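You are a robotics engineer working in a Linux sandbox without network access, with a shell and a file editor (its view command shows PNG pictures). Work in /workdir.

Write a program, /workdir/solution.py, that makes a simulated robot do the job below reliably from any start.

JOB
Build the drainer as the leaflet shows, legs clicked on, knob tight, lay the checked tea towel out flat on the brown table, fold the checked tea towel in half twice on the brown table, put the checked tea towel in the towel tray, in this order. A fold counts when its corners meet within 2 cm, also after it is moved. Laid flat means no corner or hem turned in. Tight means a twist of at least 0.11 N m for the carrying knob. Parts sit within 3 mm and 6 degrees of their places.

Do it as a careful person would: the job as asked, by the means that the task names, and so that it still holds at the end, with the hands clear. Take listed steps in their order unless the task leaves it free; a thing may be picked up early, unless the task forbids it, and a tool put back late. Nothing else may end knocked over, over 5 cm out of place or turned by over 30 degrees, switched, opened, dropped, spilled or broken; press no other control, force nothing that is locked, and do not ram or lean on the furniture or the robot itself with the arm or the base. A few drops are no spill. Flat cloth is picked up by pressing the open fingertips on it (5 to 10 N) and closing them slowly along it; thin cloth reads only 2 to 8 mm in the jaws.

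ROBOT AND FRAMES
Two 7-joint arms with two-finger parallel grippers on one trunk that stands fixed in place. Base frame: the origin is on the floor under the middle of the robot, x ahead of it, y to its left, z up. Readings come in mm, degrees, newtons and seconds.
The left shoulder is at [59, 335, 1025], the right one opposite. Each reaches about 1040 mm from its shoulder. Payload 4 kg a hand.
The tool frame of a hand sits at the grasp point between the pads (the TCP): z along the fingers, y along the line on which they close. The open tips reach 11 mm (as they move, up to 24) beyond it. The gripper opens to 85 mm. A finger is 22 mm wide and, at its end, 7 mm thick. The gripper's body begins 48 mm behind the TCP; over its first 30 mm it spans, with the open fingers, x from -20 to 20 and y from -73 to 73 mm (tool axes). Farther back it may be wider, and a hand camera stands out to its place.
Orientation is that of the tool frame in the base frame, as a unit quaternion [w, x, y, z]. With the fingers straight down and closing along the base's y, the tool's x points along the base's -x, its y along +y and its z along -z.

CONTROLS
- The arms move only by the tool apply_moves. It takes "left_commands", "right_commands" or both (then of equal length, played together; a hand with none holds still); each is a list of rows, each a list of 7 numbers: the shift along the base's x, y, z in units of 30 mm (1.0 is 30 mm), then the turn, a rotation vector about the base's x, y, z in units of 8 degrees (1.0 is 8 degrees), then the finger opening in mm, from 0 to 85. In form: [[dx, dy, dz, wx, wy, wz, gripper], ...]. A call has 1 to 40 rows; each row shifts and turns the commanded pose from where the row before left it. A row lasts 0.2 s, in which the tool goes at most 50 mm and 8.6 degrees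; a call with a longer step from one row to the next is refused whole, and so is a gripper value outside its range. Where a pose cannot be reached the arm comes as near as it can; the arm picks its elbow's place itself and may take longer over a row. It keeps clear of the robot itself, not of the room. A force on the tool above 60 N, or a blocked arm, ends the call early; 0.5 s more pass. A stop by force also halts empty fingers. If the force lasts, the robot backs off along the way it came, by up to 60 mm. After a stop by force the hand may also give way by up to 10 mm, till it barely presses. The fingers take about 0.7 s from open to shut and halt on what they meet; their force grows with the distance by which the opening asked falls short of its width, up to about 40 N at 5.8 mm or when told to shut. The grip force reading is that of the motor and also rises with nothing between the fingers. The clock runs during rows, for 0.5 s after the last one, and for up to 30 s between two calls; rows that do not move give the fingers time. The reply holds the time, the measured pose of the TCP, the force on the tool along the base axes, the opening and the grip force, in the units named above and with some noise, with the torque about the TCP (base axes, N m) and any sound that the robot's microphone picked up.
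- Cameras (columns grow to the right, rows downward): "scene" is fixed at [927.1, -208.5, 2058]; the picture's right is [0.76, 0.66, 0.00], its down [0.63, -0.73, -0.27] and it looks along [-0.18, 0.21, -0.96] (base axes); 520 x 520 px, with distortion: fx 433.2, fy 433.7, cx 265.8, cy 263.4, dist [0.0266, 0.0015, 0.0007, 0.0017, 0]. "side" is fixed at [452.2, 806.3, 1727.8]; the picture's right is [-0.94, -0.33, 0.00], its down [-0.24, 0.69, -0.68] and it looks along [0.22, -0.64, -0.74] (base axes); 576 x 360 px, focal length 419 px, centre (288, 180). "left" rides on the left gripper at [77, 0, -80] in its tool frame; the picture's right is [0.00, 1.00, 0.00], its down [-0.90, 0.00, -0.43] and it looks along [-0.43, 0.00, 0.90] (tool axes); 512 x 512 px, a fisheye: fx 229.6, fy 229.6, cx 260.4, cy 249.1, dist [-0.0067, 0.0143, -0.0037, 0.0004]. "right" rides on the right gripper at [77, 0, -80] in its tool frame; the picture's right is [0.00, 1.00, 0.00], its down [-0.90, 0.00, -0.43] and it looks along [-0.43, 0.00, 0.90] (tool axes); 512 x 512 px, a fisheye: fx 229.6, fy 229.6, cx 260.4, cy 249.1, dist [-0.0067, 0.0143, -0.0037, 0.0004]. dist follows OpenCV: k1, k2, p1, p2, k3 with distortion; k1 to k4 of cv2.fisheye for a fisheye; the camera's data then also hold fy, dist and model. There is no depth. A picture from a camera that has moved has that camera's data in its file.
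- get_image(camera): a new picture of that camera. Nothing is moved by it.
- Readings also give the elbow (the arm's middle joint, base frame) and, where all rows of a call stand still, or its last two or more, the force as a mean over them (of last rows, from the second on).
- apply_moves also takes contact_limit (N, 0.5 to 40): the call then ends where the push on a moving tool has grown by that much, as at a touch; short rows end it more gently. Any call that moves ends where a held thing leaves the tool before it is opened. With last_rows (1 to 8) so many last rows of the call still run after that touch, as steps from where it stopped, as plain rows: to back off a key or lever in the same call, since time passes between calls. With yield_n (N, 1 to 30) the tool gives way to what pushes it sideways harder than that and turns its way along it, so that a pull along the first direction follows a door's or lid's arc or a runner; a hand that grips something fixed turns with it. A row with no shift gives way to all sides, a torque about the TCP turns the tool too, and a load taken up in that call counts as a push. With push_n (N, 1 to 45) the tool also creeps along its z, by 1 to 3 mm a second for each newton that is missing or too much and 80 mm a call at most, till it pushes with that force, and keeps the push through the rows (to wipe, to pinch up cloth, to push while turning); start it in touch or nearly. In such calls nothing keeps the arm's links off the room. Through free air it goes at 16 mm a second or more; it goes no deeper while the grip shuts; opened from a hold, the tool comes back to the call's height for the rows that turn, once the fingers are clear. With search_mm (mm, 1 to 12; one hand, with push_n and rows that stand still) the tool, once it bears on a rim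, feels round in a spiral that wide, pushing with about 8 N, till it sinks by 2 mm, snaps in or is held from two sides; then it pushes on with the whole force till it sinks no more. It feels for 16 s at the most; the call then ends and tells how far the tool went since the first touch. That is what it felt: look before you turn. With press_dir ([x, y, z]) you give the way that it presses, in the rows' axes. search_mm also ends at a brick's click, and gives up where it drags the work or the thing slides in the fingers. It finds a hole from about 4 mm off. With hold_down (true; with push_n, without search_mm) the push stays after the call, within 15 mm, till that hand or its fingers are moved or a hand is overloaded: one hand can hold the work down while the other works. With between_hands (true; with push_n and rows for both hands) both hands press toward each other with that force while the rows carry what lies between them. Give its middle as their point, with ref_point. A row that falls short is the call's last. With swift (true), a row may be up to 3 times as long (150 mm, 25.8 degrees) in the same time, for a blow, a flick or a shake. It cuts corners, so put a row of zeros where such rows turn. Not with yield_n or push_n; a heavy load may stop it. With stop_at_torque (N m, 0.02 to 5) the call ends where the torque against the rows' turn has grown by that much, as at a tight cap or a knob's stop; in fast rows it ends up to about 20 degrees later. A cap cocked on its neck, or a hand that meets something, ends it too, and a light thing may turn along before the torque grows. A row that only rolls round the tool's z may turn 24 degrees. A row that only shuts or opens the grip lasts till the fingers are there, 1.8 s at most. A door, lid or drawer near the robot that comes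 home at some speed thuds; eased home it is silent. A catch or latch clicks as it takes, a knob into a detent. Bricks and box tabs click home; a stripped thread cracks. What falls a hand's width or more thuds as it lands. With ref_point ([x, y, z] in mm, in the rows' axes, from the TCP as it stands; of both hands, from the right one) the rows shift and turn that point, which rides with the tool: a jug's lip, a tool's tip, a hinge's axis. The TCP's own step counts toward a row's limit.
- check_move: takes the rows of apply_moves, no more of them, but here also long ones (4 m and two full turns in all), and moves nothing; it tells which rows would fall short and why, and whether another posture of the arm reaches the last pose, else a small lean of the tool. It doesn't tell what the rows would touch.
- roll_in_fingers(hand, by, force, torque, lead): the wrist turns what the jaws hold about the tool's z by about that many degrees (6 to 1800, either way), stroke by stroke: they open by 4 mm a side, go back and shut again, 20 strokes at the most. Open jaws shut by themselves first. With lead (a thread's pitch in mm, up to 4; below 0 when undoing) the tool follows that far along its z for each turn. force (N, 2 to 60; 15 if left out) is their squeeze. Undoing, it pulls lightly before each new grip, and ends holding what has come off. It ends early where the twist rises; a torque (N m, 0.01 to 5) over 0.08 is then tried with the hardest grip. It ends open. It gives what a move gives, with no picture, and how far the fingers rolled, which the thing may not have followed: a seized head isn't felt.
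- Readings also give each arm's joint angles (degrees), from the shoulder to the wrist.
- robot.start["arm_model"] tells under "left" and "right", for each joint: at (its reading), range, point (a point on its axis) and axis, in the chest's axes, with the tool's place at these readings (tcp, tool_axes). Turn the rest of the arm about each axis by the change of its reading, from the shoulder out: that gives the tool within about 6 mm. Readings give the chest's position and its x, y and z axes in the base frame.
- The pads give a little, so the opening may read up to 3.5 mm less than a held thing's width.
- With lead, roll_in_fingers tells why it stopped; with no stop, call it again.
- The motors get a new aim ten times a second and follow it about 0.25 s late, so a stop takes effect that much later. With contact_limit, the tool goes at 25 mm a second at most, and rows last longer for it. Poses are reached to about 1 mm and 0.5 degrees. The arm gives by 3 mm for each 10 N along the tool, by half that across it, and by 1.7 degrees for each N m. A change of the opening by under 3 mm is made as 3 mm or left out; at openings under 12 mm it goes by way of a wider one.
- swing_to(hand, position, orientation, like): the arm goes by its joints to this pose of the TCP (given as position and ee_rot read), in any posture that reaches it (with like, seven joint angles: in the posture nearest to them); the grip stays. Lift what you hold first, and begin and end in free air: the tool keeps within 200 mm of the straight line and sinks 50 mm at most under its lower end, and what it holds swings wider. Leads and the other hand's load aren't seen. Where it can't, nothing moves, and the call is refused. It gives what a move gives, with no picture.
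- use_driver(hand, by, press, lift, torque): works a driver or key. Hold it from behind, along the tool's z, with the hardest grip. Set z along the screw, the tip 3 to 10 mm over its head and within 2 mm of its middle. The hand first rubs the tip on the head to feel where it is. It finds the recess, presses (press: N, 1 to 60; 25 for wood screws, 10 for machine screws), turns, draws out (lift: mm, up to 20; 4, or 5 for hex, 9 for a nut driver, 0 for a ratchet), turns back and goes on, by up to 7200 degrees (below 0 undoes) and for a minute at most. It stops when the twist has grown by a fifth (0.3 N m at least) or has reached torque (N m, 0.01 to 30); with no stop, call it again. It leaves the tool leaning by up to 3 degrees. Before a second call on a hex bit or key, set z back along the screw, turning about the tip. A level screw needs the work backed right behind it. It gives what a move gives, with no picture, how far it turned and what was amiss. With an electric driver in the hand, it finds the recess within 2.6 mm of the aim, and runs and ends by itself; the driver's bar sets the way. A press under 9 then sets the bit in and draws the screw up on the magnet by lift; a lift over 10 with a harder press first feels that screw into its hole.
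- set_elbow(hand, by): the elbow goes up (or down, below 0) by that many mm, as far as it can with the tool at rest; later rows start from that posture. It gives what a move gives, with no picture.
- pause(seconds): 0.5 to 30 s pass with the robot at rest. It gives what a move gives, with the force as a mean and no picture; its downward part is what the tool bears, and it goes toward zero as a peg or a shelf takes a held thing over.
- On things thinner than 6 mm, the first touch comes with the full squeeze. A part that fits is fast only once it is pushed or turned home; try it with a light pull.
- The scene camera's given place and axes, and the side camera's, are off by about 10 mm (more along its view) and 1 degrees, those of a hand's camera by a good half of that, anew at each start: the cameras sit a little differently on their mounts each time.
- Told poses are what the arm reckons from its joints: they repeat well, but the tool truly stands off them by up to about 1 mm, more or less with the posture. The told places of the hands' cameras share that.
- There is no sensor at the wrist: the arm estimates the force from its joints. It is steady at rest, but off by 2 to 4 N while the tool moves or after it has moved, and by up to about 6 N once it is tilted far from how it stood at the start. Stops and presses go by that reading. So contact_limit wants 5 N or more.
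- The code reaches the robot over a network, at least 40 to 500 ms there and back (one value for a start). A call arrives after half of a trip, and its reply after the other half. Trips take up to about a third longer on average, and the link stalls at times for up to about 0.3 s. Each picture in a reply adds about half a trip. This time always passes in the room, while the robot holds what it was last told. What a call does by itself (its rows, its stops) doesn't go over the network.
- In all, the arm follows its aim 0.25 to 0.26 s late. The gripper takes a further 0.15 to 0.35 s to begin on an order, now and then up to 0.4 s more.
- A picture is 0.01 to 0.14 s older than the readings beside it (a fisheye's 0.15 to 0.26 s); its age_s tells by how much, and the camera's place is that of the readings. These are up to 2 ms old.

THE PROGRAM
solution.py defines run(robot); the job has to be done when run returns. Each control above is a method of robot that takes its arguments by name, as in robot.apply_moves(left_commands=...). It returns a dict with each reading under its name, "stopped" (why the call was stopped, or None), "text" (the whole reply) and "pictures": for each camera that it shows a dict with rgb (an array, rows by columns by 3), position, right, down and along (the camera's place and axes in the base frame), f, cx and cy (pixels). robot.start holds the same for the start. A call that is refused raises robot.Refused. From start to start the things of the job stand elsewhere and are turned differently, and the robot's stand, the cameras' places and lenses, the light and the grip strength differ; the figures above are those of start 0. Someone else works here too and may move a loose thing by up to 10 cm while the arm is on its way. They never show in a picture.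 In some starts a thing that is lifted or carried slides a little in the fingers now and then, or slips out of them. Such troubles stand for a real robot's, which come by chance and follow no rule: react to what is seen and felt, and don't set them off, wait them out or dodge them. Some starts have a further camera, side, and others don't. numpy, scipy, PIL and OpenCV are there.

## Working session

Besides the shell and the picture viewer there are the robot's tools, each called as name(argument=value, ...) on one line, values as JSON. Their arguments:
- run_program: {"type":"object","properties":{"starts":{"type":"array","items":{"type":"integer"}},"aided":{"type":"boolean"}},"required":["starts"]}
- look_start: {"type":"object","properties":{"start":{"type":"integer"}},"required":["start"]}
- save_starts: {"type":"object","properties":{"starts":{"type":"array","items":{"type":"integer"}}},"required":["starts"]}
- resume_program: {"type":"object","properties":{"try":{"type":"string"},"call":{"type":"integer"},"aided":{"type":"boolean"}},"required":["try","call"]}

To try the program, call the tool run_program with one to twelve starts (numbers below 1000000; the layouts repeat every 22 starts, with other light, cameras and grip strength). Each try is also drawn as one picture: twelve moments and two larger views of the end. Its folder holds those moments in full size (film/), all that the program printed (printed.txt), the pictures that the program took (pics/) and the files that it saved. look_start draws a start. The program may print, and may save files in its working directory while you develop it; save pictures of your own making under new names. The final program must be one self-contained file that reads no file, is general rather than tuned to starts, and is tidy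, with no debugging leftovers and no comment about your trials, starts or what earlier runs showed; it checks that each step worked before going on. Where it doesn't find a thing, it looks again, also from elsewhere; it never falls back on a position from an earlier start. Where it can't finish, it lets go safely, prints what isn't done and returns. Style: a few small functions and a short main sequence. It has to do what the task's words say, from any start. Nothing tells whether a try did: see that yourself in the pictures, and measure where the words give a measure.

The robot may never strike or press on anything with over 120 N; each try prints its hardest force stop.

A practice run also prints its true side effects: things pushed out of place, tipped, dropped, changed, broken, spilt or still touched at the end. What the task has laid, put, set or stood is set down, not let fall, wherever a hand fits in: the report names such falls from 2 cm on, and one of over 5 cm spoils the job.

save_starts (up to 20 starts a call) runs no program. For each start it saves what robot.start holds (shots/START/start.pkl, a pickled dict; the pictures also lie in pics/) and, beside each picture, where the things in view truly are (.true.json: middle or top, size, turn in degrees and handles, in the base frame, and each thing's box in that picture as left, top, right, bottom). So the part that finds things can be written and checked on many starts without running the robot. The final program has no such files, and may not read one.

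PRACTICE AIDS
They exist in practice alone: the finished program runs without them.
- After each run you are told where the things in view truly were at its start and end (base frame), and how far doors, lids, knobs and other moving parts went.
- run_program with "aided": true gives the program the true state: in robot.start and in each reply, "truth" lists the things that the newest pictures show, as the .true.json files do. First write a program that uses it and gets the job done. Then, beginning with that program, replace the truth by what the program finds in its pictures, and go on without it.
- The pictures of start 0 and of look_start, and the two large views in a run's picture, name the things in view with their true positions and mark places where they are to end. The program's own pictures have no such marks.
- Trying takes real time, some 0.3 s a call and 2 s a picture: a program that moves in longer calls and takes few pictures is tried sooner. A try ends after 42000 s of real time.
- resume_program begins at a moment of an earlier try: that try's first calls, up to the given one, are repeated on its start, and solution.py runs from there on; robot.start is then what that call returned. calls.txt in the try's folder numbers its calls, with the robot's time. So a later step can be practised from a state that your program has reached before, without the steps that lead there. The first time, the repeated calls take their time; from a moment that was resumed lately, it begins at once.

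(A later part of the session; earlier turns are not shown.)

```bash
cd /workdir && cat scratch/ed.py && cat dev/fake.py && cat scratch/t10.py && cat dev/exp12.py && cat dev/dtrace.py dev/trace.py
```

```text
def sub(p,*pairs):
    s=open(p).read()
    for a,b in pairs:
        assert s.count(a)==1,(p,a,s.count(a))
        s=s.replace(a,b)
    open(p,'w').write(s)
def between(p,a,b,new):
    s=open(p).read(); i=s.index(a); j=s.index(b,i); open(p,'w').write(s[:i]+new+s[j:])
"""kinematic stand-in robot (pseudo-inverse IK like the real one) to catch errors before a real run"""
import pickle, json, numpy as np, copy, kin
from scipy.spatial.transform import Rotation as Rot
def segdist(a,b,c,d):
    s=np.linspace(0,1,12)[:,None]; return np.linalg.norm((a+(b-a)*s)[:,None]-(c+(d-c)*s)[None],axis=2).min()
class Fake:
    class Refused(Exception): pass
    def __init__(s,n,q=None,verbose=False):
        s.start=pickle.load(open(f'/workdir/shots/{n}/start.pkl','rb')); s.start['truth']=json.load(open(f'/workdir/shots/{n}/pics/000_scene.true.json'))['things']
        s.st={k:v for k,v in s.start.items() if k!='pictures'}; s.st['pictures']={}; s.verbose=verbose
        s.q={h:np.array(q[h] if q else s.start[h+'_joint angles'],float) for h in ('left','right')}; s.read(); s.start.update({k:v for k,v in s.st.items() if k!='pictures'}); s.n=0
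    def read(s):
        for h,q in s.q.items():
            p,T,J,P=kin.fk(h,q); r=Rot.from_matrix(T).as_quat()
            s.st.update({h+'_position':list(p),h+'_ee_rot':[r[3],*r[:3]],h+'_joint angles':list(q),h+'_elbow':list(P[3]),h+'_finger_force':35})
    def apply_moves(s,**k):
        st=s.st=copy.deepcopy(s.st); m=3 if k.get('swift') else 1; s.n+=1
        hs=[h for h in s.q if k.get(h+'_commands')]; n=len(k[hs[0]+'_commands']); assert n<=40
        goal={h:kin.fk(h,s.q[h])[:2] for h in hs}; note={}
        def worst(key,v): note[key]=max(note.get(key,-1e9),round(float(v)))
        for i in range(n):
            for h in hs:
                r=np.array(k[h+'_commands'][i]); w=r[3:6]*8; p,T=goal[h]
                pure=np.linalg.norm(r[:3])<1e-6 and np.linalg.norm(np.cross(w,T[:,2]))<0.3
                assert np.linalg.norm(r[:3])*30<=50*m and np.linalg.norm(w)<=max(8.6*m,24*pure) and 0<=r[6]<=85,(h,r)
                q0=s.q[h]
                for _ in range(2):
                    p=p+r[:3]*15; T=Rot.from_rotvec(w/2,degrees=True).as_matrix()@T; s.q[h]=kin.step(h,s.q[h],p,T,n=2)
                goal[h]=p,T; tcp,R,J,P=kin.fk(h,s.q[h]); e=np.linalg.norm(tcp-p); d=np.linalg.norm(P[5]-P[1]); q=s.q[h]
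                if e>2: worst(h+' MISS',e)
                if d>722: worst(h+' far',d)
                for j in np.flatnonzero((q<kin.LO+6)|(q>kin.HI-6)): worst(h+' lim%d'%(j+1),abs(q[j]))
                if np.abs(q-q0).max()>25: worst(h+' fast',np.abs(q-q0).max())
                if h=='left' and P[3][1]>600: worst('left ELBOW y',P[3][1])
                for t in np.linspace(0,1,6):
                    x=P[3]+(P[5]-P[3])*t
                    if x[0]>450 and x[2]<830 or h=='left' and x[0]>470 and x[1]>190 and x[2]<960: worst(h+' LOW',-x[2])
                st[h+'_width']=max(r[6],2)
            L,R=(kin.fk(h,s.q[h]) for h in s.q); d=min(segdist(a,b,c,e) for a,b in ((L[3][3],L[3][5]),(L[3][5],L[3][6])) for c,e in ((R[3][3],R[3][5]),(R[3][5],R[3][6])))
            if d<170: worst('ARMS',-d)
        s.read(); st['time']+=n*.2+.8; st['text']=''; st['stopped']=None
        if note or s.verbose: print('#%d'%s.n,*(f"{h[0]} {np.int32(st[h+'_position']).tolist()} q{np.int32(s.q[h]).tolist()} e{np.int32(st[h+'_elbow']).tolist()}".replace(', ',',') for h in hs),note or '')
        return st
    def pause(s,**k): s.st['time']+=1; return s.st
    def get_image(s,camera): return dict(pictures={camera:s.start['pictures'].get(camera)},truth=[],stopped=None,text='')
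    def set_elbow(s,hand,by):
        q=s.q[hand]; p,T,J,P=kin.fk(hand,q); z1=P[3][2]+by
        for _ in range(200):
            P=kin.fk(hand,q); v=np.linalg.svd(P[2])[2][-1]; z=P[3][3][2]
            best=min((kin.step(hand,q+sg*v*2,p,T,n=2) for sg in (1,-1)),key=lambda x:abs(kin.fk(hand,x)[3][3][2]-z1))
            if abs(kin.fk(hand,best)[3][3][2]-z1)>=abs(z-z1)-.02: break
            q=best
        s.q[hand]=q; s.st=copy.deepcopy(s.st); s.read(); s.st['text']=''; s.st['stopped']=None
        if s.verbose: print('elbow',hand,np.int32(q),np.int32(s.st[hand+'_elbow']))
        return s.st
    def swing_to(s,hand,position,orientation,like):
        T=Rot.from_quat(np.roll(orientation,-1)).as_matrix(); p=np.array(position); q=np.array(like,float)
        for i in range(80):
            F=kin.fk(hand,q); e=np.r_[(p-F[0])/1000,Rot.from_matrix(T@F[1].T).as_rotvec()]; J=F[2]; Ji=J.T@np.linalg.inv(J@J.T+1e-4*np.eye(6))
            d=np.degrees(Ji@e)+(i<70)*.3*(np.eye(7)-np.linalg.pinv(J)@J)@(like-q); q=np.clip(q+d/max(1,np.abs(d).max()/15),kin.LO,kin.HI)
        path=np.array([kin.fk(hand,s.q[hand]+(q-s.q[hand])*t)[0] for t in np.linspace(0,1,21)]); dev=np.linalg.norm(np.cross(path-path[0],(p-path[0])/np.linalg.norm(p-path[0])),axis=1).max()
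        s.q[hand]=q; s.st=copy.deepcopy(s.st); s.read(); s.st['text']=''; s.st['stopped']=None; s.st['time']+=3
        if s.verbose or dev>190: print('swing',hand,np.int32(q),np.int32(s.st[hand+'_elbow']),'off line',int(dev),'sink',int(min(path[0,2],p[2])-path[:,2].min()))
        return s.st
import sys; sys.path.insert(0,'/workdir/dev')
exec(open('/workdir/scratch/s0.py').read())
from fake import Fake
for by in (340,420):
  for plate in ([715,by,790,5,-28,2],[615,by,828,3,1,0],[640,by+10,795,10,25,5],[640,by-30,800,0,-10,25],[640,by+30,800,0,-10,-25],[760,by,752,0,-6,0],[690,by,800,0,-42,0]):
    R=Fake(3); A=Arms(R)
    for h in HANDS: A.swing(h,park_pose(h),WRIST_DOWN)
    A.picture=lambda h:None
    tilted_plate=lambda *a:np.array(plate,float)
    got=[]
    def grasp(arms,part):
        got.append(arms.aim['left'].copy()); rise(arms,arms.aim['left'][2]+110); return True
    D=Drainer(np.array([612.,by,756,4,0,0])); recover_plate(A,D,np.array([815.,by-20,746,-6,0,0]))
    print(plate,[np.int32(g).tolist() for g in got],np.int32(A.aim['left']).tolist())
PLANS = [dict(leg=[1, 0, 1, 0, 1, 0, 1, 1, 0], ring=[1]),
         dict(plate=[1], ring=[1, 1], knob=[1, 1, 1]),
         dict(cup=[1, 0, 1, 0, 1, 0, 1, 0]),
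         dict(knob=[1], cup=[0, 1, 0, 1, 0, 1, 0])]
def force_drops(plan):
    g0, p0, r0, rp0, s0 = grasp, Arms.play, recover, recover_plate, sink_in
    rng = np.random.default_rng()
    def g(arms, part, *a):
        STATE['drop'] = None
        if not STATE.get('recovering') and plan.get(part.name) and plan[part.name][0] and arms.robot.t < 1600:
            if part is BOSS or not arms.aim['left'][4:].round(0).any():
                STATE['drop'] = [int(rng.integers(1, 11 if part is BOSS else 15)), part]
        return g0(arms, part, *a)
    def sink(arms, *a):
        STATE['drop'] = None
        r = s0(arms, *a)
        if r:
            STATE['cap'] = 2500
            p = plan.get(STATE.get('part'))
            if p and not p[0]: p.pop(0)
        return r
    def play(self, tracks, **o):
        d = STATE.get('drop')
        if d and self.carried and list(tracks) == ['left']:
            tr = tracks['left']
            if d[0] >= len(tr): d[0] -= len(tr)
            else:
                k, part = d; STATE['drop'] = None; plan[part.name].pop(0); self.carried = None
                log('FORCED DROP', part, np.int32(tr[k][0][:3]))
                p0(self, {'left': tr[:k] + [(p, opening_for(part)) for p, _ in (tr[k:] + tr[-1:] * 2)[:3]]}, **o)
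                STATE['cap'] = self.robot.t + 480
                raise Lost
        return p0(self, tracks, **o)
    def guard(f):
        def h(*a):
            STATE['recovering'] = True
            try: return f(*a)
            finally: STATE['recovering'] = False
        return h
    po = put_on
    def put(arms, part, *a):
        STATE['part'] = part.name; return po(arms, part, *a)
    Arms.play = play
    globals().update(grasp=g, recover=guard(r0), recover_plate=guard(rp0), sink_in=sink, put_on=put)
def run(robot):
    k = layout_no(robot)
    def body(arms):
        STATE['cap'] = 2500; force_drops(PLANS[(k - 14) % 22 % 4])
        for hand in HANDS: arms.swing(hand, park_pose(hand), WRIST_DOWN)
        try:
            drainer = build_drainer(arms); print('built', arms.robot.t); all_truth(arms, 'built')
        except (Unfinished, TimeoutError) as e:
            STATE['cap'] = 2500; STATE['drop'] = None; print('drainer failed', e, arms.robot.t); log('UNFINISHED', e); all_truth(arms, 'failed')
            clear_hands(arms)
            if arms.robot.t > 1900: return
            b = [t for t in truth(arms) if t['name'] == 'drainer base'][0]
            drainer = np.r_[b['centre'][:2], 818, wrap(b['yaw'], 90), 0, 0]
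            arms.robot.start['truth'] = [t for t in truth(arms) if t['centre'][2] > 735 and beside(drainer, np.array(t['centre']), 25)]
            clear_table(arms)
            for hand in HANDS: arms.swing(hand, park_pose(hand), WRIST_DOWN)
        STATE['cap'] = min(2600, arms.robot.t + 750)
        finish_towel(arms, drainer); clear_hands(arms); print('towel done'); log('DONE'); towel_truth(arms, 'done')
    guarded(robot, body)
for n in 'locate calibrate find_part find_stray recover set_aside pick_up put_on carry_over sink_in height_at click_leg_on try_plate recover_plate put_plate_on screw_knob_on'.split(): traced(n)
for n in 'fit_mount lying fallen best_grasp lower free_spot tilted_plate'.split(): valued(n)
_fit = fit
def fit(pic, thing, place, free, reaches):
    r = _fit(pic, thing, place, free, reaches)
    if reaches != (3, 2): log('= fit', thing, np.array(place, float), r, contrast(pic, thing, r[0][:3]) if isinstance(thing, Part) else '')
    return r
_standing = standing
def standing(pic, z):
    r = _standing(pic, z); log('= standing', z, [(k, p[:2]) for k, p in r]); return r
def all_truth(A, tag):
    if 'truth' in A.robot.start:
        for t in A.robot.get_image(camera='scene')['truth']: log('ALL', tag, t['name'], np.array(t.get('centre', t.get('top', [0]))), t.get('tilt', ''), t.get('yaw', ''))
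_recover, _recover_plate = recover, recover_plate
def recover(arms, part, drainer):
    all_truth(arms, 'lost'); _recover(arms, part, drainer); all_truth(arms, 'recovered')
def recover_plate(arms, drainer, home):
    all_truth(arms, 'lost'); _recover_plate(arms, drainer, home); all_truth(arms, 'recovered')


# ---------------------------------------------------------------- DEV ONLY
import functools, json, traceback
LOG = open("log.txt", "w"); DEPTH = [0]; STATE = {'pics': 0, 'truth': {}}
def fmt(x):
    if isinstance(x, (Part, Slab)): return x.name
    if isinstance(x, (Layout,)): return 'L(%.1f,%.1f,%s)' % (x.edge, x.lane, fmt(x.tray)) if not STATE.get('sv') else ''
    if isinstance(x, np.ndarray): return str(np.round(x, 1).tolist()).replace(' ', '') if x.size < 30 else '<%d>' % x.size
    if isinstance(x, (float, np.floating)): return '%.2f' % x
    if isinstance(x, (tuple, list)): return '(' + ','.join(map(fmt, x)) + ')'
    if isinstance(x, dict): return '{' + ','.join('%s:%s' % (k, fmt(v)) for k, v in x.items()) + '}' if 'rgb' not in x else 'pic'
    return '' if isinstance(x, (Arms, Drainer)) else str(x)
def log(*a): print(' ' * DEPTH[0] + ' '.join(map(fmt, a)), file=LOG, flush=True)
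def traced(name):
    f = globals()[name]
    @functools.wraps(f)
    def g(*a, **k):
        log('>', name, *a, k or ''); DEPTH[0] += 1
        try: r = f(*a, **k)
        finally: DEPTH[0] -= 1
        if r is not None: log('<', name, r)
        return r
    globals()[name] = g
def valued(name):
    f = globals()[name]
    def g(*a, **k):
        r = f(*a, **k); log('=', name, r); return r
    globals()[name] = g
class Spy:
    def __init__(s, robot): s.r = robot; s.start = robot.start; s.Refused = robot.Refused; s.n = 0; s.t = 0
    def __getattr__(s, name):
        def call(**k):
            if s.t > STATE.get('cap', 1e9): raise TimeoutError('cap')
            try: r = getattr(s.r, name)(**k)
            except s.Refused as e: log('REFUSED', name, str(e)[:300]); raise
            s.n += 1; s.t = r.get('time') or s.t
            if name == 'get_image':
                STATE['pics'] += 1; T = r.get('truth') or []
                log('#%d' % s.n, 'pic', STATE['pics'], k['camera'])
                for t in T:
                    if 'own_corners' in t and STATE.get('cloth'): log('   towel', np.int32(t['own_corners']).tolist(), 'top', t['top_z'], str(t.get('lies_open')))
                json.dump(T, open('truth%03d.json' % STATE['pics'], 'w'))
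            elif name != 'pause':
                extra = [l[:110] for l in r['text'].split('\n') if l and not l.startswith(('time', 'left_', 'right_', 'chest', 'stopped', '(left joints', '(right joints'))]
                opts = {a: b for a, b in k.items() if 'commands' not in a and a not in ('position', 'orientation', 'like')}
                for h in HANDS:
                    if h + '_commands' in k or k.get('hand') == h:
                        log('#%d' % s.n, '%.0fs' % s.t, h[0], np.array(r[h + '_position']), 'w', '%.1f/%.0f' % (r[h + '_width'], r[h + '_finger_force']), 'F', np.array(r[h + '_contact_force']), 'q' + str(np.int32(r[h + '_joint angles']).tolist()).replace(' ', ''), 'e%d' % r[h + '_elbow'][1], opts or '', (r['stopped'] or '')[:130].replace('the force on the tool changed by as much as was asked; the commanded pose now lies on the row', 'TOUCH'), extra or '')
            return r
        return call
def guarded(robot, body):
    robot = Spy(robot)
    try: body(Arms(robot))
    except Unfinished as e: print('UNFINISHED', e); log('UNFINISHED', e)
    except Exception as e: print('ERROR', repr(e)[:150]); log(traceback.format_exc())
    print('t', robot.t)
```

```bash
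cd /workdir && cat dev/ctrace.py dev/clear.py dev/exp11.py; cat scratch/lib.py; cat rl.sh cl.sh dl.sh
```

```text
for n in 'lay_of_the_land pinch string_out open_heap lay_by_hem draw_over_table fetch lay_flat fold_lengthwise turn_strip jut_out take_end lay_end fold_across fold_twice put_in_tray'.split(): traced(n)
for n in 'stretch near_hem is_rectangle lies_crosswise'.split(): valued(n)
def towel_truth(A, tag):
    if 'truth' not in A.robot.start: return
    for cam in ('scene', 'left', 'right'):
        for t in A.robot.get_image(camera=cam).get('truth') or []:
            if 'own_corners' in t:
                E = np.array(t['own_corners'], float); STATE['E'] = E
                log('TRUE', tag, np.int32(E).tolist(), 'top', int(t['top_z']), 'open', str(t['lies_open']), 'gaps', np.int32([np.linalg.norm(E[i] - E[j]) for i in range(4) for j in range(i)]).tolist()); return E
_survey = survey
def survey(arms, views, height=2):
    c = _survey(arms, views, height); STATE['sv'] = STATE.get('sv', 0) + 1; np.savez_compressed('cover%02d.npz' % STATE['sv'], c=c)
    h = heading_of(c); K = corners_of(c, h)
    log('SURVEY', STATE['sv'], 'pic', STATE['pics'], 'head', h, np.int32(K).tolist(), 'sides', np.int32(np.linalg.norm(K - np.roll(K, 1, 0), axis=1)).tolist(), 'area %.3f' % share_of(c, TOWEL), 'blunt', bluntness(c), 'ymax', SPOTS[c][:, 1].max())
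    towel_truth(arms, 'survey'); return c
def after(name):
    f = globals()[name]
    def g(arms, *a, **k):
        r = f(arms, *a, **k); towel_truth(arms, name); return r
    globals()[name] = g
for n in 'gather carry_between carry_end'.split(): after(n)
_tighten = tighten
def tighten(arms):
    if STATE.get('no_tighten'): return
    before = {h: (arms.width(h), arms.reply[h + '_finger_force']) for h in gripping(arms)}; n = arms.robot.n
    _tighten(arms)
    if arms.robot.n > n:
        log('TIGHTEN', before, {h: (arms.width(h), arms.reply[h + '_finger_force']) for h in before})
        STATE['drops'] = STATE.get('drops', 0) + (len(gripping(arms)) < len(before))
        STATE['no_tighten'] = STATE['drops'] > 1
def truth(A, cam='scene'): return A.robot.get_image(camera=cam)['truth']
BASES = [(610,358),(622,393),(617,394),(618,369),(598,336),(610,387),(621,420),(601,355),(610,360),(615,342),(613,371),(612,368),(621,352),(627,373),(608,363),(622,400),(618,418),(616,348),(614,362),(614,406),(614,421),(614,411)]
def layout_no(robot):
    b = [t for t in robot.start['truth'] if t['name'] == 'drainer base'][0]['centre'][:2]
    return int(np.argmin(np.linalg.norm(np.array(BASES) - b, axis=1)))
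def clear_table(A):
    names = ('cutlery cup', 'drainer leg', 'carrying knob', 'marker ring')
    home = {h: pose_of(h, (474, 230 * SIDE[h]), 936, 0, (10, 0)) for h in HANDS}
    A.move(home, swift=True, step=100, turn=24)
    def job(h, t):
        x, y, _ = t['centre']
        az = bearing(np.array([x - 59, y - 335 * SIDE[h]])); lean = max(0, (np.hypot(x - 59, y - 335 * SIDE[h]) - 660) / 5)
        z = {98: 822, 66: 790, 9: 743}[int(max(t['size'][2], 9))] if t.get('tilt', 0) < 30 else 743; w = min(85, t['size'][0] + 18)
        g = pose_of(h, (x, y), z, az * (lean > 0), unit(az) * lean); up = shifted(g, z=861 - g[2] + (45 if z > 800 else 0))
        out = up.copy(); out[0] = 430; out[1] = SIDE[h] * max(y * SIDE[h], 110)
        a = A.aim[h]
        tr = [(a + (up - a) * s, w) for s in (.25, .5, .75, 1)] + [(up + (g - up) * s, w) for s in (.4, .8, 1, 1)] + [(g, 0)] * 3 + [(g + (up - g) * s, 0) for s in (.5, 1)]
        return tr + [(up + (out - up) * s, 0) for s in (.33, .66, 1, 1)] + [(out, w + 5)]
    T = [t for t in A.robot.start['truth'] if t['name'] in names]
    for sweep in range(3):
        for group in ([t for t in T if t['name'] == names[0]], [t for t in T if t['name'] != names[0]]):
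            group.sort(key=lambda t: -t['centre'][1])
            while group:
                a = group.pop(0); far = [t for t in group if a['centre'][1] - t['centre'][1] > 175 and t['centre'][1] < 90 and a['centre'][1] > -60]
                if far:
                    group.remove(far[0]); A.play({'left': job('left', a), 'right': job('right', far[0])}, swift=True)
                else:
                    h = 'left' if a['centre'][1] > 20 else 'right'; o = 'right' if h == 'left' else 'left'; tr = job(h, a); b = A.aim[o].copy()
                    A.play({h: tr, o: [(b + (home[o] - b) * min(1, (i + 1) / 3), A.opening[o]) for i in range(len(tr))]}, swift=True)
        T = [t for t in truth(A) if t['name'] in names and t['centre'][2] > 735 and t['centre'][0] > 495]
        log('left over', A.reply['time'], [(t['name'], t['centre']) for t in T])
        if not T: break
_play, _row = Arms.play, Arms.row
def long_row(self, hand, pose, opening):
    before, after = turn_of(self.aim[hand]), turn_of(pose)
    shift = pose[:3] - self.aim[hand][:3] - after.apply([0, 0, TIP]) + before.apply([0, 0, TIP])
    turn = (after * before.inv()).as_rotvec(degrees=True)
    self.aim[hand], self.opening[hand] = np.array(pose, float), opening
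    return [*map(float, shift / 30), *map(float, turn / 8), float(opening)]
def play(self, tracks, **o):
    Arms.row = long_row if o.get('swift') else _row
    return _play(self, tracks, **o)
Arms.play = play
DROPS = {3: dict(plate=[0.5, 1.0], ring=[0.3], knob=[0.4], cup=[None, 0.5]),
         4: dict(leg=[0.4, None, 0.9], plate=[0.0], cup=[0.3, None, None, 0.9]),
         7: dict(leg=[None, 1.0], plate=[0.7], knob=[0.95], cup=[None, 1.0]),
         8: dict(leg=[0.0], plate=[0.3], ring=[1.0], knob=[0.0], cup=[0.0, None, None, None, 0.75]),
         10: dict(leg=[None, None, None, 0.75], plate=[0.85], ring=[0.75], knob=[1.0], cup=[None, None, 0.6])}
def force_drops(plan):
    f, g0, tp = carry_over, grasp, try_plate
    def drop(arms, part, goal, share):
        log('FORCED DROP', part, share); a = arms.aim['left']; p = a + share * (goal - a)
        if share: arms.move({'left': in_reach('left', np.r_[max(p[0], 630) if share < 0.8 else p[0], p[1], goal[2] if part is not BOSS else p[2], p[3:]])})
        arms.carried = None; arms.fingers(['left'], [opening_for(part)]); raise Lost
    def c(arms, part, drainer, seat):
        share = plan[part.name].pop(0) if plan.get(part.name) else None
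        if share is not None: drop(arms, part, raised(grip_at(part, drainer, seat), part.grip + (OVER_KNOB if part is CUP else OVER_CUPS + 15)), share)
        return f(arms, part, drainer, seat)
    def t(arms, plate, seat):
        STATE['seat'] = seat
        try: return tp(arms, plate, seat)
        finally: STATE['seat'] = None
    def g(arms, part, *a):
        r = g0(arms, part, *a)
        if r and part is BOSS and STATE.get('seat') is not None and plan.get('plate'):
            drop(arms, part, np.r_[STATE['seat'][:2], 867, arms.aim['left'][3:]], plan['plate'].pop(0))
        return r
    globals().update(carry_over=c, grasp=g, try_plate=t)
_run = run
def run(robot):
    k = layout_no(robot)
    def full(arms):
        STATE['cap'] = 1900; _run(arms.robot); log('DONE'); towel_truth(arms, 'done'); all_truth(arms, 'done')
    def drops(arms):
        STATE['cap'] = 1900; force_drops(DROPS[k])
        for hand in HANDS: arms.swing(hand, park_pose(hand), WRIST_DOWN)
        try: build_drainer(arms); print('built')
        finally: STATE['cap'] = 1e9; all_truth(arms, 'done')
        clear_hands(arms)
    def cloth(arms):
        STATE['cap'] = 800
        base = [t for t in robot.start['truth'] if t['name'] == 'drainer base'][0]['centre']
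        clear_table(arms)
        layout = lay_of_the_land(arms, calibrate(arms, 'left', BASE))
        for _ in range(5):
            fetch(arms, layout, survey_lane(arms, layout)); string_out(arms, layout)
            lay_flat(arms, layout, False); print('flat', arms.robot.t); log('FLAT AGAIN')
    guarded(robot, drops if k in DROPS else cloth if k in (5, 6, 9) else full)
exec(open('/workdir/scratch/s0.py').read())
def pics_of(run,s):
    fs=sorted((x for x in glob.glob(f'/workdir/runs/{run}_start{s}/pics/*.png') if '/000_' not in x),key=lambda x:int(x.split('/')[-1].split('_')[0]))
    L=open(f'/workdir/runs/{run}_start{s}/log.txt').read()
    return {int(c):fs[int(p)-1] for c,p in re.findall(r'#(\d+) pic (\d+)',L)}
def after(run,s,call,k=0):
    P=pics_of(run,s); c=[c for c in sorted(P) if c>call][k]; return c,P[c]
def mount_of(run,s):
    return np.array(eval(re.search(r'fit_mount \((\[[^]]*\])',open(f'/workdir/runs/{run}_start{s}/log.txt').read())[1]))
def load(run,s,f):
    p=remounted(cam.load(f),mount_of(run,s)); return dict(p,**tints(p))
def marks(run,s):
    L=open(f'/workdir/runs/{run}_start{s}/log.txt').read().split('\n'); out=[]; last=None; tag=None
    for l in L:
        m=re.search(r'#(\d+) pic',l)
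        if m: last=int(m[1])
        m=re.search(r'> (put_on +\w+|put_plate_on|try_plate)',l)
        if m: tag=m[1].split()[-1]
        m=re.search(r'< locate (\[.*\])',l)
        if m: out.append((tag,last,np.array(eval(m[1]))))
    return out
def norm(pic):
    rgb = cv2.GaussianBlur(pic["rgb"].astype(np.float32), (0, 0), 0.5) + 4
    warm, yellow = np.moveaxis(np.log(rgb[..., :2] / rgb[..., 1:]), -1, 0)
    wood = (abs(warm - 0.35) < 0.17) & (abs(yellow - 0.27) < 0.15) & (rgb[..., 0] > 60)
    return rgb / np.median(rgb[wood], axis=0)
def save(ims,cols,name='m'):
    ims=[np.dstack([np.uint8(np.clip(np.nan_to_num(i),0,1)*255)]*3) if i.ndim==2 else i for i in ims]
    while len(ims)%cols: ims.append(ims[0]*0)
    cv2.imwrite(f'/workdir/v/{name}.png',np.vstack([np.hstack(ims[i:i+cols]) for i in range(0,len(ims),cols)])[...,::-1])
# rl.sh RUN START : recovery digest
python3 - $1 $2 <<'P'
import re,sys
out=[]; t=0; part=None; T={}
name={'leg':'drainer leg','cup':'cutlery cup','knob':'carrying knob','ring':'marker ring','plate':'hole plate'}
I=lambda s:re.sub(r'\.\d+','',s).replace('-0,','0,').replace('-0]','0]')
for l in open(f'/workdir/runs/{sys.argv[1]}_start{sys.argv[2]}/log.txt'):
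    l=l.strip()
    if m:=re.match(r'#(\d+) (\d+)s',l): t=int(m[2]); c=m[1]
    if m:=re.match(r'> put_on +(\w+)',l): part=m[1]
    elif l.startswith('> put_plate_on'): part='plate'
    elif l.startswith('> lay_of_the'): out.append(f'\nCLOTH t{t}'); break
    elif m:=re.match(r'FORCED DROP (.*)',l): out.append(f'\nDROP {m[1]} t{t} #{c}')
    elif 'left the tool' in l and ' w ' in l and 'contact_limit' not in l and 'push_n' not in l: out.append(f'\nSLIP {part} t{t} #{c} '+I(re.search(r'\[\S+\]',l)[0]))
    elif m:=re.match(r'ALL (lost) (.*) (\[\S+\]) (\d+) (\S+)',l):
        if m[2]==name[part] and (int(m[4])>2 or part in('ring','plate','knob')): out.append(f'true{I(m[3])}/{m[4]}')
    elif m:=re.match(r'< find_stray \((\S+\]),',l): out.append('|'+I(m[1]))
    elif m:=re.match(r'= tilted_plate (\S+)',l): out.append('|'+I(m[1]))
    elif l.startswith('> find_stray'): out.append(f'f{t}'); rec=1
    elif m:=re.match(r'= best_grasp (\S+)',l):
        if out and out[-1][0]=='|': out.append('g'+I(m[1]))
    elif m:=re.match(r'= lower (\S+)',l):
        if out and out[-1][0] in 'gs|': out.append('low'+I(m[1]))
    elif m:=re.match(r'= free_spot (\S+)',l): out.append('s'+I(m[1]))
    elif l.startswith('< sink_in True') and out and not out[-1].startswith('OK'): out.append(f'OK{t}')
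    elif re.search('UNFIN|Error:|passed its limit|blocked',l): out.append('!!'+l[:30])
    if 'thud' in l: out.append('thud')
print(' '.join(out), 'END',t)
P
# cl.sh RUN START : compact cloth log
python3 - $1 $2 <<'P'
import re,sys
out=[]
for l in open(f'/workdir/runs/{sys.argv[1]}_start{sys.argv[2]}/log.txt'):
    l=l.strip()
    if m:=re.match(r'SURVEY (\d+).* sides (\S+) area (\S+) blunt (\S+)',l): out.append(f'\nS{m[1]} {m[2]} a{m[3]} b{m[4]}')
    elif m:=re.match(r'TRUE survey (\S+) top (\d+) open (\S+) gaps (\S+)',l): out.append(f'top{m[2]} g{m[4]}')
    elif m:=re.match(r'TRUE hang.* gaps (\S+)',l): out.append('hang'+m[1])
    elif m:=re.match(r'> lay_by_hem .*> (\S+) (\S+)$',l): out.append(f'|hem{float(m[1]):.0f}/{m[2]}')
    elif m:=re.match(r'> (open_heap|fetch|smooth_strip|fold_lengthwise|lift_strip|grip_overhang|press_and_slide)',l): out.append('|'+m[1].split('_')[0])
    elif m:=re.match(r'= stretch (\d+)',l): out.append('str'+m[1])
    elif m:=re.match(r'< (draw_over_table|lift_strip|pinch|put_in_tray) (False|\(\))',l): out.append(m[1][:5]+'-FAIL')
    elif m:=re.match(r'#\d+ (\d+)s ([lr]) \[(\d+)\S*?,(-?\d+).* w (\S+) F.*push_n:(8|12)',l): out.append(f'{m[2]}({m[3]},{m[4]})')
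    elif m:=re.match(r'TIGHTEN (.*)',l): out.append('T'+re.sub(r'left|right|\.\d+(?=\))|[{}:]|0(?=,)','',m[1]).replace(' ','>'))
    elif re.search('DONE|FORCED|UNFIN|Error:|out of reach|overload|above 60',l): out.append('!!'+(l[:8]+'reach' if 'reach' in l else l[:60]))
print(' '.join(out))
P
# dl.sh RUN START FROMCALL TOCALL : compact drainer log
sh lg.sh $1 $2 | awk -v a=$3 -v b=$4 '{ if (match($0,/^ *#[0-9]+/)) { n=substr($0,RSTART,RLENGTH); gsub(/[ #]/,"",n); n+=0 } if (n>=a && n<=b) print }' | grep -v "= standing\|= lying\|= fit" | sed -E 's/^ +//; s/ q\[.*\] e-?[0-9]+//; s/\.[0-9]([],])/\1/g; s/ l \[/ [/' | cut -c1-170
```

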